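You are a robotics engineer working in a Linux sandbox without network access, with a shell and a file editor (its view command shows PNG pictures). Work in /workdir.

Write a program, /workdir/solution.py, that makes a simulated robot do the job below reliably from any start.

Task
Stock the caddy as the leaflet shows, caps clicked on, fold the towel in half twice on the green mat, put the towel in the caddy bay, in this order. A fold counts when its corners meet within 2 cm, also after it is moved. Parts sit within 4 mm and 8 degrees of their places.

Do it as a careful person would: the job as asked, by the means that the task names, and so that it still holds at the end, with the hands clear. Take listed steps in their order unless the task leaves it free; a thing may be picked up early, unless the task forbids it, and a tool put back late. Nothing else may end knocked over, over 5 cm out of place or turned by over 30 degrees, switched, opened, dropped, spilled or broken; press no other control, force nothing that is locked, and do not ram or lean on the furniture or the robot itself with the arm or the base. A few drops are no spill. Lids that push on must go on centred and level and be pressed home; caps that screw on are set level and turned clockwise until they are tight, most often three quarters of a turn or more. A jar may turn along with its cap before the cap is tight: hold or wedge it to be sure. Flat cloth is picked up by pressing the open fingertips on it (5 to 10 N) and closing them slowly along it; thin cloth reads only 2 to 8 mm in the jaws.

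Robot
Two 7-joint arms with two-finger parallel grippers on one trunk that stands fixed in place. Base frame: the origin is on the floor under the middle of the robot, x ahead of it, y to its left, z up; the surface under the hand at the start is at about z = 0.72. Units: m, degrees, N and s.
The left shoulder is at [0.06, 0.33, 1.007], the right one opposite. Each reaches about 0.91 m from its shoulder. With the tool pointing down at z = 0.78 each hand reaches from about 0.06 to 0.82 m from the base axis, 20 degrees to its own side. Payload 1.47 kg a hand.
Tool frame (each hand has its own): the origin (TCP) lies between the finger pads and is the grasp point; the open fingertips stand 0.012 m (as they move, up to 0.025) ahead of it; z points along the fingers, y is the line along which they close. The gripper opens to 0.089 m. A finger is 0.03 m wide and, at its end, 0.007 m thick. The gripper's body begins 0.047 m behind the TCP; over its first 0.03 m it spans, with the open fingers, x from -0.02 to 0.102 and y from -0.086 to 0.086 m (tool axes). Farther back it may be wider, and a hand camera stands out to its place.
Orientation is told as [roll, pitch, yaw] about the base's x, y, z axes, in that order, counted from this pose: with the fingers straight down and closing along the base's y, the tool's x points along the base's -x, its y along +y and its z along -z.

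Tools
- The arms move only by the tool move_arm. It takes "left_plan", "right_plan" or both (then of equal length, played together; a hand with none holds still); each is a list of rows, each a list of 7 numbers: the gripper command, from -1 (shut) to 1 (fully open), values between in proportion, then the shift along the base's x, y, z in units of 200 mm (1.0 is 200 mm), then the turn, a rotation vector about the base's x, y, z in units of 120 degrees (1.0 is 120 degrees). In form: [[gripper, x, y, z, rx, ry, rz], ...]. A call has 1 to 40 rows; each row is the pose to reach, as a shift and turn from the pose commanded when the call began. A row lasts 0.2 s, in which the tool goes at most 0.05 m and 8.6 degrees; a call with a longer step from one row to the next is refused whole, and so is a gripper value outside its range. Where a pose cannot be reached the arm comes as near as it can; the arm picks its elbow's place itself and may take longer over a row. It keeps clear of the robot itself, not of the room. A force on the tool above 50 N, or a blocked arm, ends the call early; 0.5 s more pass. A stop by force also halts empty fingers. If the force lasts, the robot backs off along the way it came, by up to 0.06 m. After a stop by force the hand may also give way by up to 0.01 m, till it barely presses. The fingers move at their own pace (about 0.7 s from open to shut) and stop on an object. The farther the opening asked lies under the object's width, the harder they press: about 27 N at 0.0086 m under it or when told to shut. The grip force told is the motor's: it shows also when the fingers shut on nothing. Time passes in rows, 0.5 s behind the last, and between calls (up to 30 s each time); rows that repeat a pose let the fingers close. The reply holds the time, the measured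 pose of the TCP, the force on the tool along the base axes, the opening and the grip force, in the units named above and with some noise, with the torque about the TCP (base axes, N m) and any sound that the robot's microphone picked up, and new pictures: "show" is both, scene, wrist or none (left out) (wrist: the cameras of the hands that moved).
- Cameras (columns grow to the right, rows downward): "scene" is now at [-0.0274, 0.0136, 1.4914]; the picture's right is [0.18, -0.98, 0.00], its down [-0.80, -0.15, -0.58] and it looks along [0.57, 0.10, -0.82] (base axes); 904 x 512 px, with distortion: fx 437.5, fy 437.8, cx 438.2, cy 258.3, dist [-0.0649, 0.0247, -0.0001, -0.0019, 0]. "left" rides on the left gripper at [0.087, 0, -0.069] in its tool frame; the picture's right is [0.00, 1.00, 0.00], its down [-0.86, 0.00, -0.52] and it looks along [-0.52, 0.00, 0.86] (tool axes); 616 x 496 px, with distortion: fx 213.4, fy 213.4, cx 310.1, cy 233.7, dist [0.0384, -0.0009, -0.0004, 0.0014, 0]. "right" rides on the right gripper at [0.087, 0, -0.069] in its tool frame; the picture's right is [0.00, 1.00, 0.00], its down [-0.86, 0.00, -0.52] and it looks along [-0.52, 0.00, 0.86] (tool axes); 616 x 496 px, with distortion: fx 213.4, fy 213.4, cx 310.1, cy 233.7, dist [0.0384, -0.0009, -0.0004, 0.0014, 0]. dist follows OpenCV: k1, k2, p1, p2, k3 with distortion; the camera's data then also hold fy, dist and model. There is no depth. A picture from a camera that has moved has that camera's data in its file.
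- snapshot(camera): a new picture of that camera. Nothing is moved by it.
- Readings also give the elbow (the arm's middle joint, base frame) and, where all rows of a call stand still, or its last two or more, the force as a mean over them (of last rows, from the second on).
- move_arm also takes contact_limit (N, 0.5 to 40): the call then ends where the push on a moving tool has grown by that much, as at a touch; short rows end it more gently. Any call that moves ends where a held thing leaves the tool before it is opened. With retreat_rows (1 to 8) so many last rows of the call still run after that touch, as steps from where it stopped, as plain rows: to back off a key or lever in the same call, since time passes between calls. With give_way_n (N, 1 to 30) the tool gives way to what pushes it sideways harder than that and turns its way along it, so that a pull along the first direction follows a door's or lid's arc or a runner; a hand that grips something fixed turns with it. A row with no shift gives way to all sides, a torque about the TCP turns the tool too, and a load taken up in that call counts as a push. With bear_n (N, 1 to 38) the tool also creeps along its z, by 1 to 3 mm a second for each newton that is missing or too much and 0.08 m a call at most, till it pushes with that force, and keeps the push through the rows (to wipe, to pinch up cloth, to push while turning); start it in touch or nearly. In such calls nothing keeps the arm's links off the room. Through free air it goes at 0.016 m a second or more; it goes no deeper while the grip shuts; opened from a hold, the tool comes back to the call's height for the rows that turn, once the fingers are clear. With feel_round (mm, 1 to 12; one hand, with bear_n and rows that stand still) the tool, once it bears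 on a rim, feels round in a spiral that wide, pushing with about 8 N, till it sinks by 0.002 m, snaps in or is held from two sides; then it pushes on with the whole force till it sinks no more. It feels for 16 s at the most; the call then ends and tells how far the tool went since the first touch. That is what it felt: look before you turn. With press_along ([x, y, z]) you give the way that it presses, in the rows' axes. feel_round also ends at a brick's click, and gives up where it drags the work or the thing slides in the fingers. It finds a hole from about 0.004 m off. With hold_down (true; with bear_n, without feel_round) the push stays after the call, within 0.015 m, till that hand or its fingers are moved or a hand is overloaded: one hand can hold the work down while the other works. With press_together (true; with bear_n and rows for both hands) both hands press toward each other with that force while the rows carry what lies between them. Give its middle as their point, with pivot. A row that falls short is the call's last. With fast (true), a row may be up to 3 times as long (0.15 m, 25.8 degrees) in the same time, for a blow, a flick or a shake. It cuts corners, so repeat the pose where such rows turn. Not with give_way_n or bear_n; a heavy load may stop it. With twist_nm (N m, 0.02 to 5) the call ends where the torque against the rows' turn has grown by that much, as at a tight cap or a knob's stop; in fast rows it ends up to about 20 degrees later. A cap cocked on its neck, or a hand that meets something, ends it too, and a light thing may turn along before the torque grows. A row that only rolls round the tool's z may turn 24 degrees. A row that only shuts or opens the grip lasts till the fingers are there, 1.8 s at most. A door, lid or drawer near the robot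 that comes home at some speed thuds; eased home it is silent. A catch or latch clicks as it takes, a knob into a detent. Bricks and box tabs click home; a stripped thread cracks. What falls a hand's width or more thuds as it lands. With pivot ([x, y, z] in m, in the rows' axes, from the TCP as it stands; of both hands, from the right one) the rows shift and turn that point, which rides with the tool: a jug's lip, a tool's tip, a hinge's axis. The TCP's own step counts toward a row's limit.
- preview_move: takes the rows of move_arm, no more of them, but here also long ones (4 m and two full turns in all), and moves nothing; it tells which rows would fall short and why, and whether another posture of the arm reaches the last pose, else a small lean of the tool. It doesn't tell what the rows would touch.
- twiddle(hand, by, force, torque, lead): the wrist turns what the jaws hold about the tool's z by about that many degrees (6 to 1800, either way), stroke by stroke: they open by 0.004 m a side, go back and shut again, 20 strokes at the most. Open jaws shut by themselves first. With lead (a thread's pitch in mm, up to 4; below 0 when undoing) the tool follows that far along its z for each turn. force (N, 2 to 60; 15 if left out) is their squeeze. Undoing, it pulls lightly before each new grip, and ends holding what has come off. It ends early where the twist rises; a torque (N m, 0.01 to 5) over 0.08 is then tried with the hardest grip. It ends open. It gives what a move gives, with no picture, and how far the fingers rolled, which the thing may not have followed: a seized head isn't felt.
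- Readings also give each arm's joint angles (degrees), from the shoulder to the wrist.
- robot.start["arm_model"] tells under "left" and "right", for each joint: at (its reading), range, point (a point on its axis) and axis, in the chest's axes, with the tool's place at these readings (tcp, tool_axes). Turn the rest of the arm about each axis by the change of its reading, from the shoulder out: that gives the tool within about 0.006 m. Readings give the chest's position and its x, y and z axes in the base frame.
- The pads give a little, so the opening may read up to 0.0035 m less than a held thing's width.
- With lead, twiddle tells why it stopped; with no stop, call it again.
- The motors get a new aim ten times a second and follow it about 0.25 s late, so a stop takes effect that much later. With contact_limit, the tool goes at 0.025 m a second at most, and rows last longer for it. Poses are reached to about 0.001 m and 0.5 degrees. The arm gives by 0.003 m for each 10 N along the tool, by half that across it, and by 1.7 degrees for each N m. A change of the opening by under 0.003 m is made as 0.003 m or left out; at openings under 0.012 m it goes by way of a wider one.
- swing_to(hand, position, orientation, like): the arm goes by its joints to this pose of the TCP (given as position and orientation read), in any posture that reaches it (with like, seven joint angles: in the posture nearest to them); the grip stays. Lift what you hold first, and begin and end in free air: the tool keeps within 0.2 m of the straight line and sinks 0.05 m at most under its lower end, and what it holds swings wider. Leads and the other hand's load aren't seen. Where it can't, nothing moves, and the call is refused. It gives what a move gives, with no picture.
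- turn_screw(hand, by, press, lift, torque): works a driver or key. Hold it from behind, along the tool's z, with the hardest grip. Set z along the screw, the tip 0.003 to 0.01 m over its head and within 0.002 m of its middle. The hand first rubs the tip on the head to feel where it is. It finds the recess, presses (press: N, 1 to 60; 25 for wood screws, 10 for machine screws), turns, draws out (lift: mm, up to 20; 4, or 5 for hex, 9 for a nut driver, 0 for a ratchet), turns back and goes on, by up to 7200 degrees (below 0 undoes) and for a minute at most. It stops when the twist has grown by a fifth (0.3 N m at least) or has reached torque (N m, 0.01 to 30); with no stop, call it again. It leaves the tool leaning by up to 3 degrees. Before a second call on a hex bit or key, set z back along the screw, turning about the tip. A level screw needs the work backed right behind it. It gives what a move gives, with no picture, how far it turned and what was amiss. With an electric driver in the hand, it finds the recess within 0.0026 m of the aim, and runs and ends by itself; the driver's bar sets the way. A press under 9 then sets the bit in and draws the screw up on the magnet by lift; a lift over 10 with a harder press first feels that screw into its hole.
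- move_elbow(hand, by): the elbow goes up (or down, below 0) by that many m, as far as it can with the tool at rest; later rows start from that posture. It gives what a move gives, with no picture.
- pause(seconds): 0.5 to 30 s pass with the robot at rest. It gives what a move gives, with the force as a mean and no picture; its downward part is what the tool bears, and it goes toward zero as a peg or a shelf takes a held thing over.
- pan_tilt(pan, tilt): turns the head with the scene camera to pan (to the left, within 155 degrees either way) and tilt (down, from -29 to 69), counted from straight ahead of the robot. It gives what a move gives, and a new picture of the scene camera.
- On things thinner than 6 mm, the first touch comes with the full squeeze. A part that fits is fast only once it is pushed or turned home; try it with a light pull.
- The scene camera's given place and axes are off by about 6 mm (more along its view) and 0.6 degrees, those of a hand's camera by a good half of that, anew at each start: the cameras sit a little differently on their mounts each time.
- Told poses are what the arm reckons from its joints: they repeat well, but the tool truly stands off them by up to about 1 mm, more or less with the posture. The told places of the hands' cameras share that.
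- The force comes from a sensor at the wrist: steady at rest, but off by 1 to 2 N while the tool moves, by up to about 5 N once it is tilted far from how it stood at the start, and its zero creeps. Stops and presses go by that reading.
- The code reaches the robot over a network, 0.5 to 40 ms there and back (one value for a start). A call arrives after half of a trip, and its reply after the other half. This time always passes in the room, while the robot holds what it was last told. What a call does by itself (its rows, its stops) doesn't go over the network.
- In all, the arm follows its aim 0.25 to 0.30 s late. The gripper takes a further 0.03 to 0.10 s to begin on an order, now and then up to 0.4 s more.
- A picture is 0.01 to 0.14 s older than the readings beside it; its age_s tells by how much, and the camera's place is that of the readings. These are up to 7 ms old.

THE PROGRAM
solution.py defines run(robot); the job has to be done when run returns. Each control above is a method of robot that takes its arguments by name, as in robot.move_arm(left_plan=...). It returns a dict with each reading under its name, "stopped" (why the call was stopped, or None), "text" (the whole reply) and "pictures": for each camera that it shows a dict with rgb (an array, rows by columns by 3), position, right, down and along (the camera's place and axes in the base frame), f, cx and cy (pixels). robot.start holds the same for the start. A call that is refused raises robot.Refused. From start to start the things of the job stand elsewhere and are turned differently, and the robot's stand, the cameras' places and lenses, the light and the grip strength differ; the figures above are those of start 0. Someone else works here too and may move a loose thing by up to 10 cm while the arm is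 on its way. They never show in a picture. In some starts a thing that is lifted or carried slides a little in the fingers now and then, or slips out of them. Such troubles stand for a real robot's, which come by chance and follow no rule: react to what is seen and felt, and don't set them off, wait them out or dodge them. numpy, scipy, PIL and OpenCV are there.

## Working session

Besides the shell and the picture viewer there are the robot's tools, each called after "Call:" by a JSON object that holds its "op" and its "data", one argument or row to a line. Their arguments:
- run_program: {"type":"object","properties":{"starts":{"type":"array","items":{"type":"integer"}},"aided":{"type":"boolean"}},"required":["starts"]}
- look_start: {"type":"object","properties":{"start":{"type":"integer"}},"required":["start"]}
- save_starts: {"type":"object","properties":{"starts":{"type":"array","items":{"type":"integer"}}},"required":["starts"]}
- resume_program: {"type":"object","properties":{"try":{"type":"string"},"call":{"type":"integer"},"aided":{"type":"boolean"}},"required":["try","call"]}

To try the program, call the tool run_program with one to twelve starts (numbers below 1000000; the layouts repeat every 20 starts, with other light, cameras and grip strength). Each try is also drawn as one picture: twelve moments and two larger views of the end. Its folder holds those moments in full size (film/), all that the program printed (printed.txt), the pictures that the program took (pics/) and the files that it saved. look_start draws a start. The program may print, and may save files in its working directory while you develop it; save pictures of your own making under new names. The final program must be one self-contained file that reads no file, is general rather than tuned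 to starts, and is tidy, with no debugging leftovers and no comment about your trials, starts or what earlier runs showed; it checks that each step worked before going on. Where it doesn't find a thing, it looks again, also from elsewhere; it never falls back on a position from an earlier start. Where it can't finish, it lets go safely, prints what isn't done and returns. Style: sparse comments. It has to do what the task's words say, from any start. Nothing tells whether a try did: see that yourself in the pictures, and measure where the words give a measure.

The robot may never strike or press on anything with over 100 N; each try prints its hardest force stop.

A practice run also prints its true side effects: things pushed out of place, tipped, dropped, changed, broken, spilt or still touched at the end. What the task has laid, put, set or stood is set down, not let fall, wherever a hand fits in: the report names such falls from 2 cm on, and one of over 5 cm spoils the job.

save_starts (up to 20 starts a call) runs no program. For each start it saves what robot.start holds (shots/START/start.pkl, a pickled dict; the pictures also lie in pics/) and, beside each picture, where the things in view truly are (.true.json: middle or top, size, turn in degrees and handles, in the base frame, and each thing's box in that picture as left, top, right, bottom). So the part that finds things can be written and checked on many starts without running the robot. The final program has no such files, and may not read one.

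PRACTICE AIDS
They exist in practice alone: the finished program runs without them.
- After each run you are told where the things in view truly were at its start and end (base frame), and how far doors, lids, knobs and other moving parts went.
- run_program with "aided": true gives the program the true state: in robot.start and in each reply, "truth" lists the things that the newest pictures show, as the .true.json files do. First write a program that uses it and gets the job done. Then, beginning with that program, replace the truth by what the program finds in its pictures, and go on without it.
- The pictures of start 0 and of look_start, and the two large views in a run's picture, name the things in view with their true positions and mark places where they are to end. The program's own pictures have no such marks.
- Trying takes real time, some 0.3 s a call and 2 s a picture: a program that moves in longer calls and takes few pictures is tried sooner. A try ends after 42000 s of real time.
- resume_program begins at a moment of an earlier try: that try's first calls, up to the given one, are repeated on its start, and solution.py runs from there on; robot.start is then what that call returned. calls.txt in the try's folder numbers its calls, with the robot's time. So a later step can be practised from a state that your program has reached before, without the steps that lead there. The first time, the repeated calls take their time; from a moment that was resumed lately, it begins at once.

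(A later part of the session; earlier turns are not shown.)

```bash
cd /workdir; for s in 400 402 403 404 405 406 409 410 411 414 415 417; do echo "=== $s"; grep -E "STEP|EVEN|SQUARE|DONE|FLAT|FLAW|MISSED|FAIL|^ *M (hanging|flipped|turned|kclamp|laid|released|free)" runs/057_start$s/log.txt | cut -c1-220; done
```

```text
=== 400
STEP 70.9 loose
STEP 219.3 loose
STEP 258.3 strip
   EVEN 267.0 seen [-3, 31] 16 true [[-7, 17], [29, 14]] z [4, 1, 0, 4]
   EVEN 279.0 seen [-11, 9] 6 true [[-4, 10], [7, -1]] z [5, 3, 0, 1]
   EVEN 290.4 seen [10, 6] -3 true [[9, 3], [5, -5]] z [3, 4, 0, 2]
   EVEN 300.6 seen [10, 6] -3 true [[9, 3], [5, -5]] z [2, 4, 0, 2]
  M free 340.9 max 14 plies [[3, 5], [-4, 13], [2, 4]] z [1, 3, 6, 8] K1-tip [6, -46, -89] 0.0134
STEP 345.0 packet
   SQUARE 349.8 plies [[3, 5], [-4, 13], [2, 4]] z [1, 3, 6, 8] max 14 seen top [0, 4] corner [-5, 0] lowest [-3, 1]
  M hanging 363.9 max 29 plies [[-5, 4], [-16, 11], [-29, 2]] z [44, 45, 39, 48] K1-tip [8, -61, -126] 0.0045
  M flipped 370.9 max 12 plies [[2, 5], [4, 8], [-3, -2]] z [2, 1, -5, -6] K1-tip [120, -66, -14] 0.0038
  M turned 376.5 max 12 plies [[-1, 4], [-1, 9], [-2, -3]] z [1, 0, -6, -6] K1-tip [-5, -92, -49] 0.0301
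  M kclamp 392.4 max 12 plies [[-2, 3], [-3, 8], [-1, -4]] z [5, 3, 2, 1] K1-tip [24, -3, 4] 0.0058
  M laid 406.9 max 15 plies [[1, 3], [3, 9], [2, -5]] z [44, 42, 41, 47] K1-tip [-9, -2, 21] 0.0058
  M released 411.1 max 15 plies [[6, 5], [9, 11], [7, -2]] z [4, 6, 10, 10] K1-tip [-18, -3, -99] 0.0195
STEP 414.5 stowed
   SQUARE 421.3 plies [[-1, 8], [-3, 14], [6, 4]] z [4, 6, 10, 10] max 15 seen top [3, 3] corner [-7, 1] lowest [-7, 1]
DONE 421.3
FLATTENED 434.5
=== 402
STEP 71.1 loose
STEP 230.3 loose
STEP 268.0 strip
   EVEN 275.7 seen [6, -3] 0 true [[-2, 2], [0, 4]] z [-1, 5, -2, 2]
   EVEN 288.7 seen [5, 5] 0 true [[-1, 2], [4, 3]] z [-1, 6, -2, 2]
  M free 335.1 max 16 plies [[1, 0], [4, 5], [5, 5]] z [2, 8, 15, 16] K1-tip [6, -49, -88] 0.0136
STEP 339.4 packet
   SQUARE 344.5 plies [[1, 0], [4, 5], [5, 5]] z [2, 8, 15, 16] max 16 seen top [3, 8] corner [-1, 0] lowest [-4, 0]
  M hanging 373.2 max 23 plies [[-4, 3], [-22, 4], [-20, 3]] z [49, 44, 48, 52] K1-tip [14, -51, -121] 0.0039
  M flipped 380.1 max 20 plies [[5, 6], [2, 17], [-9, 13]] z [0, -4, -10, -8] K1-tip [114, -64, -16] 0.0039
  M turned 385.7 max 19 plies [[1, 7], [-7, 15], [-13, 6]] z [-1, -4, -11, -8] K1-tip [-4, -111, -51] 0.0299
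  M kclamp 401.1 max 16 plies [[0, 7], [-11, 12], [-16, 2]] z [5, 4, 2, 2] K1-tip [27, -5, 4] 0.0039
  M laid 415.4 max 14 plies [[1, 7], [4, 11], [6, 1]] z [46, 45, 39, 35] K1-tip [-9, -3, 23] 0.0039
  M released 418.9 max 22 plies [[3, 5], [15, 10], [21, 0]] z [6, 7, 15, 14] K1-tip [-21, 0, -97] 0.02
STEP 423.6 stowed
   FLAW the towel lies untidily
   SQUARE 430.8 plies [[-1, 6], [4, 18], [15, 14]] z [6, 7, 15, 14] max 22 seen top [18, 18] corner [-1, -3] lowest [-1, -3]
   SQUARE 439.9 plies [[-3, 4], [1, 13], [12, 7]] z [7, 7, 15, 14] max 18 seen top [11, 7] corner [-4, -4] lowest [14, 9]
DONE 439.9
FLATTENED 452.8
=== 403
STEP 69.9 loose
STEP 212.7 loose
STEP 253.2 strip
   EVEN 260.7 seen [-3, -3] -4 true [[-19, -3], [-1, -2]] z [-4, 2, -3, 1]
   EVEN 272.7 seen [-11, 3] -3 true [[-14, -1], [3, -1]] z [-3, 3, -3, 2]
   EVEN 283.8 seen [7, 5] -2 true [[-1, 0], [5, 1]] z [-1, 3, -3, 2]
  M free 329.1 max 7 plies [[0, 5], [2, 4], [3, 4]] z [2, 3, 6, 7] K1-tip [8, -47, -88] 0.0136
STEP 333.2 packet
   SQUARE 336.6 plies [[0, 5], [2, 4], [3, 4]] z [2, 3, 6, 7] max 7 seen top [3, 5] corner [-2, 1] lowest [-3, 0]
  M hanging 354.6 max 22 plies [[-5, 1], [-19, 8], [-21, 3]] z [46, 42, 41, 47] K1-tip [12, -64, -124] 0.0054
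  M flipped 361.4 max 17 plies [[2, -2], [-1, 2], [-8, 0]] z [1, -7, -16, -13] K1-tip [118, -71, -15] 0.0051
  M turned 367.1 max 16 plies [[2, 0], [-2, 1], [-7, -3]] z [0, -8, -16, -13] K1-tip [-3, -97, -50] 0.0303
  M kclamp 382.0 max 9 plies [[3, 1], [0, 2], [-4, -4]] z [5, 4, 2, 1] K1-tip [28, -5, 4] 0.0061
  M laid 396.8 max 7 plies [[-1, 2], [2, 3], [2, -4]] z [47, 51, 49, 48] K1-tip [-10, -5, 24] 0.0044
  M released 400.1 max 13 plies [[-1, 4], [6, 7], [10, 1]] z [6, 6, 12, 13] K1-tip [-24, -4, -97] 0.0204
STEP 405.2 stowed
   SQUARE 412.5 plies [[-3, 2], [-1, 9], [6, 8]] z [6, 6, 12, 13] max 13 seen top [7, 7] corner [-3, -1] lowest [-3, -1]
DONE 412.5
FLATTENED 427.3
=== 404
STEP 67.5 loose
STEP 217.6 loose
STEP 267.4 strip
   EVEN 274.9 seen [-3, -3] -3 true [[-16, -2], [-1, 0]] z [-3, 5, 2, 2]
   EVEN 287.1 seen [-11, 5] -2 true [[-12, -1], [6, 2]] z [-2, 7, 2, 2]
   EVEN 298.4 seen [7, 5] -2 true [[0, 0], [5, 2]] z [1, 6, -1, 2]
  M free 344.1 max 16 plies [[0, 6], [0, 7], [2, 8]] z [2, 6, 15, 16] K1-tip [11, -46, -88] 0.0137
STEP 348.1 packet
FAILED time
=== 405
STEP 72.1 loose
STEP 216.1 loose
STEP 258.3 strip
   EVEN 264.3 seen [35, -3] -17 true [[31, -17], [-2, -17]] z [8, 3, 8, 6]
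   EVEN 276.2 seen [12, 4] -7 true [[9, -4], [1, -7]] z [12, 7, 5, 6]
   EVEN 287.4 seen [7, 6] 0 true [[4, 2], [3, 0]] z [14, 7, 3, 6]
  M free 333.6 max 14 plies [[4, 1], [2, 7], [4, 5]] z [3, 5, 6, 15] K1-tip [4, -49, -87] 0.0135
STEP 338.5 packet
   SQUARE 341.9 plies [[4, 2], [1, 7], [4, 5]] z [3, 5, 6, 15] max 14 seen top [5, 4] corner [-2, 0] lowest [-2, -3]
  M hanging 356.4 max 20 plies [[-1, -2], [-7, 0], [-19, -1]] z [50, 47, 48, 52] K1-tip [9, -59, -120] 0.0039
  M flipped 363.4 max 14 plies [[2, -2], [2, 2], [-4, 0]] z [2, 0, -4, -11] K1-tip [111, -72, -14] 0.0039
  M turned 369.8 max 14 plies [[4, -1], [1, 3], [-4, -2]] z [2, 0, -4, -11] K1-tip [-6, -98, -48] 0.03
  M kclamp 385.4 max 7 plies [[2, 2], [0, 4], [-3, -1]] z [5, 5, 3, 2] K1-tip [24, -7, 4] 0.0045
  M laid 399.9 max 6 plies [[0, 1], [2, 4], [3, -2]] z [46, 48, 45, 47] K1-tip [-10, -7, 23] 0.0045
  M released 403.4 max 15 plies [[1, 2], [8, 5], [11, -4]] z [5, 6, 9, 14] K1-tip [-22, -4, -98] 0.0204
STEP 408.4 stowed
   SQUARE 414.8 plies [[0, 2], [3, 8], [11, 3]] z [5, 6, 9, 14] max 15 seen top [11, 2] corner [-1, -3] lowest [-1, -3]
DONE 414.8
FLATTENED 427.4
=== 406
STEP 71.4 loose
FAILED time
=== 409
STEP 67.3 loose
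STEP 219.4 loose
STEP 260.6 strip
   EVEN 268.2 seen [-3, -3] -2 true [[-11, -5], [-7, -2]] z [12, 2, 15, 3]
   EVEN 279.6 seen [-11, -11] -2 true [[-11, -5], [-3, -2]] z [15, 3, 17, 2]
   EVEN 291.0 seen [18, 14] 0 true [[14, -2], [10, 0]] z [1, 5, 8, 4]
   EVEN 302.2 seen [7, 5] -2 true [[5, -2], [2, -1]] z [2, 5, 2, 3]
  M free 346.9 max 13 plies [[5, 0], [0, 11], [6, 5]] z [3, 4, 8, 6] K1-tip [5, -47, -87] 0.0135
STEP 350.9 packet
   SQUARE 354.5 plies [[5, 0], [-1, 11], [5, 5]] z [3, 4, 8, 6] max 13 seen top [5, 5] corner [-2, 0] lowest [-1, -2]
  M hanging 402.9 max 28 plies [[-8, -5], [-24, -5], [-23, -8]] z [52, 43, 40, 52] K1-tip [46, -25, -118] 0.0065
  M flipped 409.9 max 39 plies [[0, -29], [-3, -24], [-14, -30]] z [13, 1, -12, -7] K1-tip [101, -46, -3] 0.0044
  M turned 415.6 max 39 plies [[12, -28], [7, -25], [0, -36]] z [9, -1, -13, -6] K1-tip [-12, -112, -41] 0.0296
  M kclamp 431.2 max 32 plies [[18, -17], [17, -14], [13, -28]] z [6, 13, -1, -1] K1-tip [17, -10, 5] 0.0044
  M laid 447.2 max 32 plies [[-1, -16], [12, -12], [10, -28]] z [71, 93, 89, 84] K1-tip [1, -8, 18] 0.0044
  M released 450.1 max 24 plies [[18, -7], [18, -7], [8, -18]] z [14, 20, 18, 28] K1-tip [31, 1, -89] 0.0203
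STEP 455.0 stowed
   FLAW the towel lies untidily
   SQUARE 459.2 plies [[-15, -11], [-15, -11], [-19, 4]] z [14, 20, 18, 28] max 24 seen top [4, -1] corner [-14, -12] lowest [-14, -12]
   SQUARE 468.1 plies [[-1, -7], [-3, -7], [-4, 8]] z [25, 36, 35, 44] max 21 seen top [2, -1] corner [-8, -13] lowest [-3, -3]
DONE 468.1
FLATTENED 479.6
=== 410
STEP 71.9 loose
STEP 224.7 loose
STEP 267.7 strip
   EVEN 275.6 seen [31, -3] -16 true [[28, -19], [-2, -13]] z [-5, 3, 3, 4]
   EVEN 288.6 seen [9, 6] -3 true [[8, -7], [5, 0]] z [2, 5, 1, 4]
  M free 335.3 max 21 plies [[6, -1], [-9, 14], [6, 1]] z [2, 3, 5, 5] K1-tip [9, -46, -88] 0.0137
STEP 339.9 packet
FAILED time
=== 411
STEP 68.6 loose
STEP 211.2 loose
STEP 255.0 strip
   EVEN 261.7 seen [-3, -3] -14 true [[-12, 8], [-21, 0]] z [0, 12, 0, 17]
   EVEN 273.8 seen [-11, 16] 17 true [[-4, 19], [7, 2]] z [2, 1, 1, 13]
   EVEN 284.9 seen [8, 5] 11 true [[2, 12], [6, 2]] z [3, 5, 0, 7]
   EVEN 297.4 seen [10, 2] -12 true [[5, -1], [2, -5]] z [-1, 5, -2, 5]
   EVEN 308.2 seen [2, 7] -11 true [[-3, 9], [1, -5]] z [1, 4, 0, 3]
  M free 352.3 max 20 plies [[2, 1], [-1, 3], [2, 0]] z [3, 4, 22, 23] K1-tip [17, -45, -87] 0.0136
STEP 356.3 packet
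   SQUARE 361.4 plies [[2, 1], [-1, 3], [2, 0]] z [3, 4, 22, 23] max 20 seen top [-1, -2] corner [-6, -2] lowest [-8, -4]
  M hanging 375.5 max 33 plies [[-1, 1], [-29, -8], [-30, -10]] z [53, 59, 46, 48] K1-tip [34, -52, -117] 0.0044
  M flipped 382.2 max 23 plies [[-1, -2], [2, 3], [-8, -4]] z [9, 8, -11, -12] K1-tip [118, -63, -7] 0.004
  M turned 387.6 max 22 plies [[0, -1], [-1, 3], [-6, -7]] z [8, 7, -12, -12] K1-tip [-7, -90, -42] 0.03
  M kclamp 408.8 max 11 plies [[1, -1], [-1, 4], [-2, -7]] z [4, 3, 2, 1] K1-tip [21, -1, 3] 0.0056
  M laid 423.1 max 12 plies [[1, -1], [2, 3], [3, -8]] z [40, 42, 41, 44] K1-tip [-8, 0, 17] 0.0056
  M released 426.5 max 13 plies [[1, 2], [7, 7], [8, -3]] z [9, 10, 18, 19] K1-tip [-15, -2, -94] 0.0196
STEP 430.4 stowed
   SQUARE 436.6 plies [[-1, 2], [0, 10], [8, 4]] z [9, 10, 18, 19] max 13 seen top [10, 5] corner [0, 0] lowest [0, 0]
DONE 436.6
FLATTENED 449.9
=== 414
STEP 72.9 loose
MISSED 117.3 a hand did not get there
STEP 125.8 loose
STEP 294.6 loose
STEP 346.1 strip
   EVEN 352.2 seen [-3, -3] -3 true [[2, -3], [-6, -2]] z [1, 3, 1, 2]
   EVEN 365.1 seen [6, -11] -2 true [[5, -2], [-2, -2]] z [2, 5, 1, 4]
   EVEN 376.1 seen [6, 17] 0 true [[6, 0], [14, 0]] z [2, 3, 1, 6]
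   EVEN 387.2 seen [6, 6] 0 true [[6, 0], [4, 0]] z [2, 5, 1, 4]
  M free 427.0 max 10 plies [[2, 1], [-1, 9], [0, 5]] z [2, 3, 6, 7] K1-tip [7, -48, -88] 0.0137
STEP 431.5 packet
   SQUARE 436.7 plies [[2, 1], [-1, 9], [0, 5]] z [2, 3, 6, 7] max 10 seen top [3, 5] corner [-2, 0] lowest [-1, -1]
  M hanging 456.1 max 24 plies [[-4, 4], [-19, 12], [-24, 2]] z [42, 37, 33, 41] K1-tip [19, -63, -128] 0.004
  M flipped 462.8 max 22 plies [[9, 9], [10, 19], [2, 10]] z [-2, -2, -10, -11] K1-tip [119, -73, -18] 0.004
  M turned 468.5 max 22 plies [[4, 12], [0, 20], [-4, 10]] z [-2, -3, -10, -11] K1-tip [-4, -99, -52] 0.03
  M kclamp 483.6 max 23 plies [[-2, 14], [-8, 22], [-7, 10]] z [5, 3, 2, 1] K1-tip [29, -10, 4] 0.0056
  M laid 499.2 max 23 plies [[5, 14], [7, 19], [5, 8]] z [50, 45, 40, 46] K1-tip [-11, -2, 27] 0.006
  M released 502.5 max 25 plies [[7, 13], [16, 19], [15, 9]] z [8, 4, 9, 12] K1-tip [-26, -2, -95] 0.02
STEP 507.5 stowed
   SQUARE 513.6 plies [[-8, 13], [-8, 23], [0, 17]] z [8, 4, 9, 12] max 25 seen top [-3, 17] corner [-10, -1] lowest [-10, -1]
   SQUARE 522.6 plies [[-10, 5], [-12, 16], [-3, 9]] z [18, 7, 12, 15] max 21 seen top [-3, 7] corner [-14, -2] lowest [-13, 7]
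DONE 522.6
=== 415
STEP 72.0 loose
STEP 235.6 loose
FAILED time
=== 417
STEP 70.5 loose
STEP 217.8 loose
STEP 261.8 strip
   EVEN 268.7 seen [32, -3] -17 true [[30, -14], [-5, -17]] z [-4, 4, 1, 5]
   EVEN 280.7 seen [9, 3] -3 true [[7, -2], [2, -4]] z [2, 3, 1, 1]
  M free 327.7 max 13 plies [[3, 0], [-3, 12], [2, 6]] z [1, 3, 5, 6] K1-tip [8, -50, -89] 0.0137
STEP 332.2 packet
   SQUARE 336.1 plies [[3, 1], [-3, 12], [2, 6]] z [1, 3, 5, 6] max 13 seen top [3, 6] corner [-3, 0] lowest [-3, -2]
  M hanging 360.1 max 25 plies [[-1, 6], [-21, 9], [-19, 1]] z [50, 45, 40, 50] K1-tip [23, -49, -120] 0.0039
  M flipped 367.1 max 18 plies [[9, 7], [9, 12], [1, 9]] z [1, 4, -9, -10] K1-tip [114, -58, -15] 0.0039
  M turned 372.5 max 18 plies [[3, 10], [0, 15], [-5, 8]] z [0, 3, -10, -10] K1-tip [-5, -106, -50] 0.03
  M kclamp 387.5 max 16 plies [[-1, 11], [-4, 15], [-7, 7]] z [6, 5, 3, 1] K1-tip [28, -10, 5] 0.0055
  M laid 401.6 max 16 plies [[3, 11], [5, 14], [6, 6]] z [49, 48, 44, 46] K1-tip [-11, -6, 26] 0.0055
  M released 405.1 max 20 plies [[6, 11], [13, 14], [14, 6]] z [5, 4, 9, 11] K1-tip [-25, -2, -98] 0.0195
STEP 409.3 stowed
   SQUARE 415.5 plies [[-5, 12], [-3, 19], [4, 15]] z [5, 4, 9, 11] max 20 seen top [3, 16] corner [-3, 0] lowest [-3, 0]
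   SQUARE 424.9 plies [[-5, 7], [-3, 15], [4, 10]] z [5, 4, 9, 11] max 16 seen top [6, 10] corner [-4, -1] lowest [-3, 9]
DONE 424.9
FLATTENED 438.1
```

```bash
cd /workdir && tail -22 runs/057_start404/log.txt | cut -c1-200; echo; tail -12 runs/057_start410/log.txt | cut -c1-200; echo; cat runs/057_start415/log.txt | cut -c1-200; echo; head -40 runs/057_start414/log.txt | cut -c1-200; cat dev/t80.py; cat src/50_cloth.py
```

```text
   press 283.5 {'left': (np.float64(0.9), [1.9, 0.4, 5.8]), 'right': (np.float64(2.2), [2.0, 1.1, 4.6])}
   EVEN 287.1 seen [-11, 5] -2 true [[-12, -1], [6, 2]] z [-2, 7, 2, 2]
   press 295.0 {'left': (np.float64(0.9), [2.5, 1.1, 5.6]), 'right': (np.float64(2.1), [0.4, 2.5, 4.4])}
   EVEN 298.4 seen [7, 5] -2 true [[0, 0], [5, 2]] z [1, 6, -1, 2]
  M round 308.9 o 0.04 from tip [[-290, -110, 5], [7, -108, 0], [7, -108, -2]] K1 in 291 goal err  {}
  M shut 313.6 o 0.0023 from tip [[-290, -110, 5], [7, -108, 0], [7, -108, -2]] K1 in 291 goal err  {'grip': 20.3}
  M drawn 315.0 o 0.0023 from tip [[-294, -109, 4], [1, -109, -8], [0, -108, -9]] K1 in 278 goal err  {'lack': 0.02}
  M round 319.9 o 0.0452 from tip [[-278, -34, 5], [17, -33, -7], [16, -32, -9]] K1 in 278 goal err  {}
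  M shut 324.1 o 0.0029 from tip [[-278, -34, 5], [18, -33, -2], [16, -31, -3]] K1 in 278 goal err  {'grip': 20.0}
  M pulled 328.0 o 0.0029 from tip [[-269, -40, -44], [19, -31, 7], [19, -29, 3]] K1 in 131 goal err  {'depth': 0.021}
  M upright 330.4 o 0.0029 from tip [[-153, -39, -117], [9, -31, 16], [11, -30, 17]] K1 in 131 goal err [-5, -1] {'axis': 88.71, 'lack': 0.008}
  M pulled 333.8 o 0.0029 from tip [[-268, -42, -44], [21, -30, 7], [20, -29, 5]] K1 in 122 goal err  {'depth': 0.021}
  M upright 336.2 o 0.0029 from tip [[-152, -36, -117], [9, -31, 16], [10, -30, 17]] K1 in 122 goal err [-5, -2] {'axis': 89.407, 'lack': -0.001}
  M lean 338.4 o 0.0029 from tip [[-62, -32, -76], [1, -31, 17], [1, -29, 19]] K1 in 122 goal err  {}
  M down 340.7 max 37 plies [[0, 7], [15, 8], [13, 9]] z [3, 7, 33, 36] K1-tip [-20, -38, -13] 0.0029
  M free 344.1 max 16 plies [[0, 6], [0, 7], [2, 8]] z [2, 6, 15, 16] K1-tip [11, -46, -88] 0.0137
STEP 348.1 packet
   true [[0.603, 0.39, 0.724], [0.595, 0.392, 0.738], [0.596, 0.39, 0.737], [0.597, 0.39, 0.728]] open 0.25 top 0.755 DIST [2, 7, 9, 10, 15, 16]
   quad [[0.433, 0.514], [0.426, 0.392], [0.598, 0.388], [0.599, 0.513]] sides [0.122 0.171 0.125 0.166] skew 0.004 gaps [0.001 0.006 0.005 0.001] filled 1.108
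FAILED time
END 348.1
   true [[0.603, 0.39, 0.724], [0.595, 0.392, 0.738], [0.596, 0.39, 0.737], [0.597, 0.39, 0.728]] open 0.25 top 0.755 DIST [2, 7, 9, 10, 15, 16]

  M upright 321.6 o 0.0029 from tip [[-148, -50, -120], [-2, -31, 15], [1, -38, 9]] K1 in 138 goal err [-4, -2] {'axis': 85.725, 'lack': 0.01}
  M pulled 325.0 o 0.0029 from tip [[-262, -53, -47], [20, -25, 17], [19, -33, 10]] K1 in 125 goal err  {'depth': 0.02}
  M upright 327.3 o 0.0029 from tip [[-147, -41, -120], [-3, -32, 15], [0, -39, 9]] K1 in 125 goal err [-3, -4] {'axis': 86.919, 'lack': -0.002}
  M lean 329.7 o 0.0029 from tip [[-58, -35, -79], [-8, -32, 11], [-3, -38, 8]] K1 in 125 goal err  {}
  M down 331.9 max 24 plies [[6, -1], [10, 4], [12, -2]] z [2, 3, 24, 20] K1-tip [-21, -36, -14] 0.0029
  M free 335.3 max 21 plies [[6, -1], [-9, 14], [6, 1]] z [2, 3, 5, 5] K1-tip [9, -46, -88] 0.0137
STEP 339.9 packet
   true [[0.686, 0.387, 0.724], [0.685, 0.393, 0.727], [0.672, 0.379, 0.727], [0.687, 0.393, 0.725]] open 0.25 top 0.753 DIST [3, 6, 7, 16, 19, 21]
   quad [[0.522, 0.525], [0.508, 0.405], [0.678, 0.382], [0.699, 0.522]] sides [0.121 0.171 0.142 0.177] skew 0.013 gaps [0.    0.007 0.003 0.001] filled 1.125
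FAILED time
END 339.9
   true [[0.686, 0.387, 0.724], [0.685, 0.393, 0.727], [0.672, 0.379, 0.727], [0.687, 0.393, 0.725]] open 0.25 top 0.753 DIST [3, 6, 7, 16, 19, 21]

caddy [ 0.651  -0.1253] -2.29 0.8708586096763611 0.7287981859410431 [0.0019, -0.0018, -0.0001, 0.003, -0.0016, -0.0001] 27.1
STOCKED 27.1
mat [0.5596 0.3   ] 0.03 [0.4573 0.3981] {'scene': [0.0047, 0.0028, 0.0106, 0.0147, -0.0088, -0.0045], 'left': [-0.0014, 0.0025, 0.004, 0.0012, 0.0008, 0.0011], 'right': [0.0028, -0.0012, 0.0015, -0.0
brink 65.4 0.0125 [ 0.8  6.8 -0.8] stopped in row 9 (left hand): the force on the tool changed by as much as was asked; the commanded pose now lies on the row's line, as far along as the tool got
STEP 72.0 loose
   true [[0.599, 0.368, 0.723], [0.631, 0.27, 0.746], [0.583, 0.212, 0.723], [0.521, 0.312, 0.761]] open 0.25 top 0.783 DIST [79, 103, 106, 119, 124, 157]
   quad [[0.677, 0.369], [0.542, 0.443], [0.463, 0.259], [0.594, 0.206]] sides [0.154 0.2   0.142 0.183] skew 0.001 gaps [0.009 0.012 0.026 0.016] filled 0.922
  scoop left [0.535 0.433] -75 from [0.563 0.439] true corner 0 at 91 z 0.723
   pinch 94.4 {'left': 0.004}
  tail 0.293 56 true corner 1 at 5 z 0.723
  scoop left [0.545 0.222] 55 from [0.546 0.225] true corner 1 at 2 z 0.723
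   pinch 124.1 {'left': 0.0023}
  tail 0.407 38 true corner 3 at 6 z 0.725
  scoop right [0.419 0.184] 37 from [0.423 0.186] true corner 3 at 2 z 0.725
   pinch 152.5 {'right': 0.0023}
   span 0.437 [0.0023, 0.0023]
  seams {'left': 12, 'right': 11} left ['true corner 2 at 4 z 0.723', 'true corner 0 at 5 z 0.723']
  scoop left [0.439 0.25 ] 22 from [0.438 0.256] true corner 2 at 3 z 0.723
   pinch 178.6 {'left': 0.0}
  scoop left [0.417 0.288] -18 from [0.439 0.25 ] true corner 0 at 5 z 0.723
  scoop left [0.415 0.293] -4 from [0.417 0.288] true corner 0 at 3 z 0.723
   pinch 194.0 {'left': 0.0021}
   span 0.283 [0.0023, 0.0023]
   press 217.9 {'left': (np.float64(-5.1), [0.2, 0.4, 4.0]), 'right': (np.float64(-4.6), [-0.4, 0.0, 4.1])}
   press 225.7 {'left': (np.float64(-2.4), [-0.4, -0.2, 5.3]), 'right': (np.float64(-2.4), [-0.5, -0.2, 4.4])}
STEP 235.6 loose
   true [[0.404, 0.517, 0.722], [0.686, 0.462, 0.723], [0.588, 0.144, 0.723], [0.324, 0.194, 0.723]] open 0.89 top 0.754 DIST [269, 287, 333, 333, 416, 450]
   quad [[0.683, 0.457], [0.415, 0.515], [0.322, 0.175], [0.621, 0.179]] sides [0.275 0.352 0.299 0.285] skew 0.064 gaps [0.006 0.002 0.021 0.001] filled 0.983
  scoop left [0.327 0.196] 29 from [0.33  0.198] true corner 3 at 3 z 0.723
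   pinch 250.8 {'left': 0.0}
  scoop left [0.324 0.198] 33 from [0.327 0.196] true corner 3 at 3 z 0.722
   pinch 261.8 {'left': 0.0021}
FAILED time
END 261.8
   true [[0.404, 0.517, 0.722], [0.686, 0.46, 0.723], [0.587, 0.146, 0.723], [0.326, 0.196, 0.741]] open 0.85 top 0.756 DIST [266, 288, 329, 331, 414, 447]

caddy [ 0.7008 -0.3039] 2.67 0.8665010929107666 0.709297052154195 [0.0026, 0.0016, 0.0113, 0.0047, 0.0022, -0.0007] 26.4
STOCKED 26.4
mat [0.6107 0.1503] -0.06 [0.4644 0.4033] {'scene': [-0.0001, -0.0016, -0.0043, -0.0057, 0.0003, -0.0045], 'left': [0.0028, 0.0007, 0.0005, 0.0074, -0.0002, -0.0025], 'right': [0.0029, 0.0042, 0.0083,
brink 65.2 0.0099 [0.1 0.9 0.7] stopped in row 10 (left hand): the force on the tool changed by as much as was asked; the commanded pose now lies on the row's line, as far along as the tool got
STEP 72.9 loose
   true [[0.582, 0.162, 0.723], [0.657, 0.074, 0.753], [0.656, 0.046, 0.723], [0.425, 0.087, 0.723]] open 0.29 top 0.778 DIST [41, 119, 138, 174, 234, 235]
   quad [[0.731, 0.15], [0.527, 0.202], [0.412, 0.078], [0.583, -0.01]] sides [0.21  0.17  0.193 0.218] skew 0.107 gaps [0.075 0.012 0.016 0.021] filled 0.860
  scoop left [0.423 0.087] 3 from [0.426 0.085] true corner 3 at 2 z 0.723
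   pinch 93.7 {'left': 0.0029}
  ## MOVED swab tube [0.405, -0.098, 0.759] -> [0.469, -0.092, 0.734] tilt 90 yaw -36.0 143.0 between 78.8 104.2
  tail 0.411 51 true corner 1 at 5 z 0.726
  scoop left [ 0.547 -0.04 ] 53 from [ 0.55  -0.035] true corner 1 at 2 z 0.727
   !! 117.3 ['stopped in row 2 (left hand): the force on the tool passed its limit at 63 N (the readings are from after the stop); the commanded pose is now the measured one'] [[52, 38, -14, 91, -11, 
MISSED 117.3 a hand did not get there
STEP 125.8 loose
   true [[0.525, 0.125, 0.723], [0.548, -0.04, 0.727], [0.632, 0.153, 0.723], [0.806, 0.325, 0.728]] open 0.5 top 0.756 DIST [111, 167, 211, 245, 345, 447]
   quad [[0.797, 0.29], [0.673, 0.29], [0.476, 0.089], [0.606, -0.086]] sides [0.123 0.282 0.218 0.421] skew 0.004 gaps [0.002 0.002 0.059 0.052] filled 0.967
  scoop left [0.718 0.32 ] -116 from [0.688 0.297] true corner 3 at 88 z 0.728
  scoop left [0.759 0.325] -138 from [0.718 0.32 ] true corner 3 at 47 z 0.728
  scoop left [0.804 0.332] -137 from [0.759 0.325] true corner 3 at 7 z 0.728
   pinch 147.5 {'left': 0.0029}
  tail 0.418 41 true corner 1 at 7 z 0.729
  scoop left [ 0.495 -0.013] 43 from [ 0.501 -0.007] true corner 1 at 2 z 0.729
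   !! 177.3 ['stopped in row 3 (left hand): the held thing left the tool; the commanded pose is now the measured one'] [[69, 39, -28, 109, -12, 35, 100]]
   pinch 179.8 {'left': 0.0}
  scoop left [ 0.497 -0.012] 43 from [ 0.495 -0.013] true corner 1 at 1 z 0.728
   pinch 199.8 {'left': 0.0023}
  tail 0.418 29 true corner 3 at 3 z 0.723
  scoop right [0.422 0.081] 29 from [0.426 0.083] true corner 3 at 2 z 0.723
   pinch 226.8 {'right': 0.0023}
   span 0.439 [0.0023, 0.0023]
  seams {'left': 11, 'right': 31} right ['true corner 2 at 6 z 0.727', 'true corner 0 at 3 z 0.723']
  scoop right [0.448 0.199] 13 from [0.46  0.185] true corner 0 at 2 z 0.723
   pinch 255.3 {'right': 0.0023}
   span 0.232 [0.0023, 0.0023]
   press 277.6 {'left': (np.float64(-5.2), [-1.0, 0.4, 4.6]), 'right': (np.float64(-5.3), [-0.7, -0.4, 3.3])}
   press 286.6 {'left': (np.float64(-2.9), [-1.5, 0.0, 5.3]), 'right': (np.float64(-2.7), [0.9, 0.1, 3.2])}
STEP 294.6 loose
   true [[0.382, 0.076, 0.723], [0.46, 0.339, 0.725], [0.79, 0.243, 0.723], [0.709, -0.042, 0.723]] open 0.95 top 0.732 DIST [274, 296, 344, 348, 441, 455]
   quad [[0.794, 0.235], [0.464, 0.341], [0.379, 0.069], [0.715, -0.042]] sides [0.346 0.285 0.354 0.288] skew 0.011 gaps [0.008 0.005 0.009 0.005] filled 0.995
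exec(open('/workdir/dev/lib.py').read())
run,starts=sys.argv[1],sys.argv[2:]
ims=[]
for s in starts:
    E,S=events(f'/workdir/runs/{run}_start{s}')
    k=[i for i,e in enumerate(E) if e['tag']=='free'][0]
    st=[e for e in E[k:] if e['tag']=='step'][0]
    for e,off in ((E[k-1],0),(E[k],0),(st,0)):
        sh=S[e['shot']-off]; v=view_of(sh)
        if sh['camera']=='scene':
            c=v.project(np.array(e['towel']['centre'] if 'centre' in e['towel'] else e['towel']['middle'])); x,y=int(c[0]),int(c[1])
            im=cv2.resize(cv2.copyMakeBorder(v.rgb,100,100,100,100,0)[y+100-60:y+100+60,x+100-75:x+100+75],(300,240),interpolation=cv2.INTER_CUBIC)
        else: im=cv2.resize(v.rgb,(300,240),interpolation=cv2.INTER_AREA)
        cv2.putText(im,f'{s} {e["tag"]}',(2,12),0,.45,(255,255,255),1); ims.append(im)
save('a',tile(ims,6))


# ---------------------------------------------------------------- fingertip moves

TIP = 0.025
FINGER = 0.015


def gentle(poses):
    return all(np.linalg.norm(b[0] - a[0]) < 0.048 and (b[1] * a[1].inv()).magnitude() < math.radians(8.2)
               for a, b in zip(poses, poses[1:]))


class Hands:
    """Moves of the fingertips. A stance is (tip, nose, pitch, roll): the compass direction of the hand's camera
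    side, how far the fingers point that way, and how far to the left of it. The hands lean further where their
    reach needs it."""

    def __init__(self, arms):
        self.arms = arms
        self.bearing, self.parked = {}, set()

    def tip(self, hand):
        pos, rot = self.arms.aim[hand]
        return pos - rot.apply(UP) * TIP

    def pose(self, hand, tip, nose, pitch, roll=0):
        rot = lean(roll, nose + 90) * attitude(nose + 180, pitch)
        return self.eased(hand, tip + rot.apply(UP) * TIP, rot)

    def eased(self, hand, pos, rot):
        tip = pos - rot.apply(UP) * TIP
        home, axis = self.arms.chain[hand].shoulder - tip, rot.apply(UP)
        far = np.linalg.norm(home)
        least, most = np.arccos(np.clip((far ** 2 + 0.27 ** 2 - np.array([0.3, 0.695]) ** 2) / (2 * far * 0.27), -1, 0.97))
        angle = math.acos(axis @ home / far)
        rot = Rot.from_rotvec(unit(np.cross(home, axis)) * (np.clip(angle, least, most) - angle)) * rot
        return tip + rot.apply(UP) * TIP, rot

    def enter(self, hand, tip, nose, pitch=0):
        arrived = self.arms.swing(hand, *self.pose(hand, np.array(tip, float), nose, pitch))
        if arrived:
            self.bearing[hand] = (nose, pitch, 0)
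            self.parked.discard(hand)
        return arrived

    def park(self, hand):
        if hand not in self.parked and self.enter(hand, [0.3, SIDES[hand] * 0.55, 1.03], 0):
            self.parked.add(hand)
        return hand in self.parked

    def go(self, ways, step=0.04, gap=None, **options):
        """Follow ways {hand: [stance, ...]} of equal length together; a stance may be cut short."""
        arms = self.arms
        rows = {h: [(*arms.aim[h], None)] for h in ways}
        last = {h: (self.tip(h), *self.bearing[h]) for h in ways}
        for goals in zip(*ways.values()):
            goals = {h: (np.array(goal[0], float), *goal[1:], *last[h][len(goal):]) for h, goal in zip(ways, goals)}
            least = max(math.ceil(np.linalg.norm(goals[h][0] - last[h][0]) / step - 1e-6) for h in ways) or 1
            for count in range(least, least + 60):
                legs = {h: [self.pose(h, *(a + (b - a) * t for a, b in zip(last[h], goals[h])))
                            for t in np.arange(1, count + 1) / count] for h in ways}
                if all(gentle(legs[h]) and gentle([self.pose(h, *last[h]), legs[h][0]]) for h in ways):
                    break
            for h in ways:
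                if not gentle([rows[h][-1], legs[h][0]]):
                    legs[h] = arms.line(h, *legs[h][0], start=rows[h][-1]) + legs[h][1:]
                rows[h] += [(*leg[:2], arms.gap[h] if gap is None else gap) for leg in legs[h]]
            last = goals
        self.bearing.update({h: last[h][1:] for h in ways})
        return arms.play({h: rows[h][1:] for h in ways}, **options)
```

```bash
cd /workdir && cat runs/057_start406/log.txt | cut -c1-200; echo; tail -42 runs/057_start409/log.txt | cut -c1-200; cat dev/ev.py; cat dev/lib.py
```

```text
caddy [ 0.734  -0.2525] 4.39 0.8961939811706543 0.6063492063492063 [-0.0003, -0.0035, -0.0032, 0.001, -0.0037, -0.0028] 24.6
STOCKED 24.6
mat [0.6604 0.1501] -0.43 [0.459  0.3996] {'scene': [-0.0047, -0.0002, -0.0046, 0.0037, -0.0039, -0.0062], 'left': [0.0017, -0.0047, -0.0049, 0.0064, -0.0019, -0.0109], 'right': [0.0004, -0.0021, -0.0
brink 63.9 0.0109 [-0.8  1.3  0. ] stopped in row 10 (left hand): the force on the tool changed by as much as was asked; the commanded pose now lies on the row's line, as far along as the tool got
STEP 71.4 loose
   true [[0.65, 0.141, 0.723], [0.716, 0.068, 0.752], [0.704, 0.002, 0.723], [0.507, 0.107, 0.723]] open 0.29 top 0.779 DIST [73, 103, 147, 149, 215, 223]
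   quad [[0.731, 0.156], [0.586, 0.181], [0.472, 0.064], [0.684, -0.033]] sides [0.146 0.163 0.233 0.195] skew 0.040 gaps [0.008 0.003 0.036 0.031] filled 0.940
  scoop left [0.698 0.043] 181 from [0.695 0.004] true corner 1 at 31 z 0.752
  scoop left [0.724 0.075] 207 from [0.698 0.043] true corner 1 at 11 z 0.752
  scoop left [0.72  0.071] 184 from [0.724 0.075] true corner 1 at 5 z 0.752
   pinch 99.4 {'left': 0.0043}
  tail 0.265 53 true corner 3 at 9 z 0.731
  scoop left [0.634 0.114] 60 from [0.638 0.122] true corner 3 at 1 z 0.731
   pinch 133.8 {'left': 0.0097}
  tail 0.371 39 true corner 1 at 7 z 0.724
  scoop left [0.568 0.035] 42 from [0.571 0.039] true corner 1 at 3 z 0.724
   pinch 170.3 {'left': 0.0032}
  ## MOVED can [0.465, -0.091, 0.801] -> [0.53, -0.022, 0.748] tilt 90 yaw 73.0 139.0 between 156.4 181.9
  tail 0.378 48 true corner 3 at 22 z 0.769
  scoop left [0.53  0.007] 32 from [0.562 0.039] true corner 3 at 23 z 0.769
  scoop left [0.537 0.022] 28 from [0.53  0.007] true corner 3 at 9 z 0.769
   pinch 202.6 {'left': 0.0}
  ## MOVED can [0.53, -0.022, 0.748] -> [0.525, -0.019, 0.748] tilt 90 yaw 139.0 146.0 between 193.9 203.5
  scoop left [0.532 0.031] 21 from [0.537 0.022] true corner 3 at 14 z 0.77
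   pinch 219.2 {'left': 0.0132}
  ## MOVED can [0.525, -0.019, 0.748] -> [0.631, 0.123, 0.749] tilt 90 yaw 146.0 -52.0 between 203.5 230.2
  tail 0.363 18 true corner 1 at 26 z 0.746
  scoop left [0.559 0.039] 15 from [0.592 0.03 ] true corner 1 at 9 z 0.746
   pinch 295.9 {'left': 0.0332}
FAILED time
  ## MOVED can [0.63, 0.123, 0.749] -> [0.639, 0.1, 0.749] tilt 90 yaw -52.0 -75.0 between 239.5 295.9
END 295.9
   true [[0.569, 0.141, 0.726], [0.611, 0.017, 0.747], [0.647, 0.147, 0.724], [0.861, 0.322, 0.737]] open 0.4 top 0.776 DIST [78, 133, 137, 277, 344, 394]

  M shut 327.4 o 0.0029 from tip [[-273, -36, 4], [22, -31, 2], [19, -34, 2]] K1 in 277 goal err  {'grip': 27.9}
  M pulled 331.2 o 0.0029 from tip [[-267, -35, -45], [18, -30, 12], [14, -33, 10]] K1 in 138 goal err  {'depth': 0.023}
  M upright 333.6 o 0.0029 from tip [[-152, -34, -115], [-4, -29, 21], [-3, -32, 19]] K1 in 138 goal err [-2, -3] {'axis': 83.547, 'lack': 0.007}
  M pulled 336.8 o 0.0029 from tip [[-266, -37, -46], [18, -30, 13], [15, -33, 11]] K1 in 130 goal err  {'depth': 0.023}
  M upright 339.2 o 0.0029 from tip [[-151, -38, -116], [-3, -30, 22], [-3, -33, 20]] K1 in 130 goal err [-1, -2] {'axis': 83.714, 'lack': -0.001}
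  M lean 341.2 o 0.0029 from tip [[-62, -37, -75], [-14, -30, 15], [-14, -33, 14]] K1 in 130 goal err  {}
  M down 343.6 max 24 plies [[5, 1], [7, 8], [9, 5]] z [4, 5, 25, 25] K1-tip [-26, -38, -12] 0.0029
  M free 346.9 max 13 plies [[5, 0], [0, 11], [6, 5]] z [3, 4, 8, 6] K1-tip [5, -47, -87] 0.0135
STEP 350.9 packet
   true [[0.556, 0.336, 0.726], [0.544, 0.332, 0.73], [0.551, 0.337, 0.728], [0.555, 0.331, 0.725]] open 0.25 top 0.755 DIST [5, 5, 8, 9, 12, 13]
   quad [[0.403, 0.497], [0.38, 0.349], [0.549, 0.334], [0.571, 0.456]] sides [0.149 0.169 0.124 0.173] skew 0.000 gaps [0.009 0.004 0.001 0.001] filled 1.048
   SQUARE 354.5 plies [[5, 0], [-1, 11], [5, 5]] z [3, 4, 8, 6] max 13 seen top [5, 5] corner [-2, 0] lowest [-1, -2]
  M round 359.9 o 0.0497 from tip [[-119, -63, 3], [-125, -52, 7], [-119, -57, 5]] K1 in 130 goal err  {}
  M shut 369.3 o 0.0091 from tip [[-119, -63, 3], [-125, -52, 7], [-119, -57, 5]] K1 in 130 goal err  {'grip': 27.5}
  M round 374.6 o 0.0499 from tip [[-122, -43, 3], [-128, -32, 7], [-122, -37, 6]] K1 in 130 goal err  {}
  M shut 384.4 o 0.0075 from tip [[-122, -43, 3], [-128, -32, 8], [-120, -38, 5]] K1 in 130 goal err  {'grip': 23.5}
  M round 389.7 o 0.0497 from tip [[-125, -28, 3], [-131, -17, 8], [-123, -22, 5]] K1 in 130 goal err  {}
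  M shut 399.1 o 0.0068 from tip [[-125, -28, 3], [-131, -17, 8], [-123, -23, 5]] K1 in 130 goal err  {'grip': 4.6}
  M hanging 402.9 max 28 plies [[-8, -5], [-24, -5], [-23, -8]] z [52, 43, 40, 52] K1-tip [46, -25, -118] 0.0065
  M flipped 409.9 max 39 plies [[0, -29], [-3, -24], [-14, -30]] z [13, 1, -12, -7] K1-tip [101, -46, -3] 0.0044
  M turned 415.6 max 39 plies [[12, -28], [7, -25], [0, -36]] z [9, -1, -13, -6] K1-tip [-12, -112, -41] 0.0296
  M round 421.2 o 0.0655 from tip [[37, -27, -2], [32, -26, -14], [29, -38, -7]] K1 in -17 goal err  {}
  M shut 431.2 o 0.0044 from tip [[35, -26, 12], [34, -24, -2], [30, -38, -2]] K1 in -16 goal err  {'grip': 28.1}
  M kclamp 431.2 max 32 plies [[18, -17], [17, -14], [13, -28]] z [6, 13, -1, -1] K1-tip [17, -10, 5] 0.0044
  M overbay 441.1 max 31 plies [[-10, -11], [6, -11], [3, -25]] z [300, 322, 321, 317] K1-tip [-1, -8, 17] 0.0044
  M laid 447.2 max 32 plies [[-1, -16], [12, -12], [10, -28]] z [71, 93, 89, 84] K1-tip [1, -8, 18] 0.0044
  M released 450.1 max 24 plies [[18, -7], [18, -7], [8, -18]] z [14, 20, 18, 28] K1-tip [31, 1, -89] 0.0203
STEP 455.0 stowed
   true [[0.743, -0.166, 0.742], [0.743, -0.166, 0.74], [0.742, -0.181, 0.75], [0.725, -0.172, 0.736]] open 0.25 top 0.755 DIST [2, 17, 18, 19, 20, 24]
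   quad [[0.54, -0.238], [0.694, -0.312], [0.775, -0.168], [0.593, -0.137]] sides [0.172 0.165 0.184 0.114] skew 0.044 gaps [0.006 0.002 0.016 0.007] filled 0.998
   FLAW the towel lies untidily
   SQUARE 459.2 plies [[-15, -11], [-15, -11], [-19, 4]] z [14, 20, 18, 28] max 24 seen top [4, -1] corner [-14, -12] lowest [-14, -12]
   press 465.8 {'right': (np.float64(-0.3), [-1.5, -0.3, 4.6])}
   SQUARE 468.1 plies [[-1, -7], [-3, -7], [-4, 8]] z [25, 36, 35, 44] max 21 seen top [2, -1] corner [-8, -13] lowest [-3, -3]
DONE 468.1
   true [[0.741, -0.161, 0.758], [0.743, -0.161, 0.757], [0.739, -0.176, 0.766], [0.738, -0.167, 0.747]] open 0.24 top 0.766 DIST [2, 13, 13, 17, 18, 21]
   press 473.3 {'right': (np.float64(16.2), [-0.9, 0.4, 8.1])}
  ## MOVED cleaning caddy [0.631, -0.169, 0.738] -> [0.636, -0.168, 0.738] tilt 0 yaw 88.0 88.0 between 468.1 474.5
FLATTENED 479.6
   true [[0.745, -0.159, 0.754], [0.747, -0.159, 0.753], [0.745, -0.174, 0.757], [0.741, -0.167, 0.739]] open 0.24 top 0.757 DIST [2, 15, 16, 17, 17, 20]
END 479.6
   true [[0.745, -0.159, 0.754], [0.747, -0.159, 0.753], [0.745, -0.174, 0.757], [0.741, -0.167, 0.739]] open 0.24 top 0.757 DIST [2, 15, 16, 17, 17, 20]

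EVENTS = []
mm = lambda v: (1000 * np.array(v)).round().astype(int).tolist()
def plies(c):
    return c[[TRUE['low'][1], TRUE['top'][1], TRUE['top'][0], TRUE['low'][0]]]
def rec(tag, **values):
    EVENTS.append(dict(tag=tag, t=TRUE.get('now'), c=own(), towel=TRUE.get('towel'), shot=len(SHOTS) - 1, order=(TRUE.get('low'), TRUE.get('top')), **values))
    pickle.dump(EVENTS, open('events.pkl', 'wb'))
    c = own()
    if c is None: return
    if tag == 'fold1':
        q = values['quad']; TRUE['top'], TRUE['low'] = ([int(np.linalg.norm(c[:, :2] - p, axis=1).argmin()) for p in q[k]] for k in ([0, 3], [1, 2]))
    if tag == 'even':
        log('   EVEN', TRUE['now'], 'seen', mm(values['shorts']), mm(values['aside']), 'true', mm((c[TRUE['low']] - c[TRUE['top']])[:, :2] @ turn2(values['axis'] - 90)), 'z', mm(c[TRUE['top'] + TRUE['low'], 2] - MAT))
    if tag in ('square', 'bay'):
        p = plies(c); A = turn2(values['axis']); f = lambda q: mm((q - p[0, :2]) @ A)
        log('  ', tag.upper(), TRUE['now'], 'plies', f(p[1:, :2]), 'z', mm(p[:, 2] - MAT), 'max', mm(spatial.distance.pdist(p).max()), 'seen top', f(values['top']), 'corner', f(values['corner']), 'lowest', f(values['lowest']) if 'lowest' in values else '')
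def mark(T, tag, cam='right', **values):
    a = T.arms
    for one in (('left', 'scene') if cam == 'both' else [cam] if cam else []): a.look(one)
    rec(tag, o=[a.opening(h) for h in HANDS], tips=[T.hands.tip(h) for h in HANDS], bearing=T.hands.bearing['left'], mat=(T.mat.xy, T.mat.yaw, T.brink), **values)
    c = own()
    if c is None: return
    p = plies(c); A = turn2(T.hands.bearing['left'][0] + 90); tip = T.hands.tip('left')
    if tag in ('round', 'shut', 'drawn', 'pulled', 'upright', 'lean'):
        log('  M', tag, a.reply['time_s'], 'o', a.opening('left'), 'from tip', mm(np.c_[(p[:, :2] - tip[:2]) @ A, p[:, 2] - tip[2]])[1:], 'K1 in', mm(T.brink - T.mat.local(p[0, :2])[1]),
            'goal err', mm((values['goal'] - p[0, :2]) @ A) if 'goal' in values else '', {k: round(float(v), 3) for k, v in values.items() if k in ('depth', 'grip', 'axis', 'lack')})
    else:
        log('  M', tag, a.reply['time_s'], 'max', mm(spatial.distance.pdist(c).max()), 'plies', mm((p[1:, :2] - p[0, :2]) @ A), 'z', mm(p[:, 2] - MAT), 'K1-tip', mm(np.r_[(p[0, :2] - tip[:2]) @ A, p[0, 2] - tip[2]]), a.opening('left'))
import glob,pickle,json,sys,os,time,re
for _f in sorted(glob.glob('/workdir/src/[0-8]*.py')): exec(compile(open(_f).read(),_f,'exec'))
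def save(n,im): cv2.imwrite('/workdir/tmp/'+n+'.png',np.ascontiguousarray(im[...,::-1]) if im.ndim==3 else im)
def tile(ims,cols):
    H=max(i.shape[0] for i in ims);W=max(i.shape[1] for i in ims)
    ims=[cv2.copyMakeBorder(i,0,H-i.shape[0],0,W-i.shape[1],0) for i in ims]
    while len(ims)%cols: ims.append(ims[0]*0)
    return np.vstack([np.hstack(ims[k:k+cols]) for k in range(0,len(ims),cols)])
def load(path):
    p=json.load(open(path[:-4]+'.json')); p['rgb']=cv2.imread(path)[...,::-1].copy(); return p
def runs(prefix): return sorted(glob.glob(f'/workdir/runs/{prefix}_start*'),key=lambda d:int(d.split('start')[-1]))
NAMES={'air duster can':'can','wipes pot':'pot','blue spray bottle':'blue bottle','green spray bottle':'green bottle','swab tube':'swab tube','keyboard brush':'brush','label remover bottle':'remover','blue spray cap':'blue cap','green spray cap':'green cap','red spray cap':'red cap','teal pot lid':'lid'}
def shots(d):
    S=pickle.load(open(d+'/shots.pkl','rb')); P=[f for f in sorted(glob.glob(d+'/pics/*.png')) if not os.path.basename(f).startswith('000_')]
    for s,f in zip(S,P): s['file']=f; s['T']={NAMES.get(n,n):t for n,t in s['truth'].items()}
    return S
def view_of(s): return View(load(s['file']),s['fix'],s['gap'])
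def pictures(d):
    """(call, time, camera, file) of each snapshot of a run"""
    calls=[l.split() for l in open(d+'/calls.txt') if l[0].isdigit()]
    fs=sorted((f for f in glob.glob(d+'/pics/*.png') if not os.path.basename(f).startswith('000_')),key=lambda f:int(os.path.basename(f).split('_')[0]))
    snaps=[c for c in calls if c[3]=='snapshot'][-len(fs):]
    return [(int(c[0]),float(c[1]),f.split('_')[-1][:-4],f) for c,f in zip(snaps,fs)]
def events(d):
    E=pickle.load(open(d+'/events.pkl','rb')); S=pickle.load(open(d+'/shots.pkl','rb')); P=pictures(d)[-len(S):]
    for s,p in zip(S,P): s['file']=p[3]; s['call']=p[0]
    return E,S
def ortho(s,c,half,cell,z=MAT+.003,ax=0,text='',dots=True):
    v=view_of(s); c=np.array(c[:2]); g=lifted(c+level_grid((0,0),half,cell,0)[...,:2]@turn2(ax).T,z)[::-1,::-1]
    im=v.sample(v.rgb,g).copy(); t=s['truth'].get('towel')
    def px(q):
        u=(v.on_level(v.project(q),z)[:2]-c)@turn2(ax); return int((half-u[1])/cell),int((half-u[0])/cell)
    if t and dots:
        for q,col in zip(np.array(t['own_corners']),[(255,0,0),(0,0,255),(255,0,255),(0,0,0)]): cv2.circle(im,px(q),2,col,-1)
    cv2.putText(im,text,(2,12),0,.42,(255,255,255),1); ortho.px=px
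    return im
```

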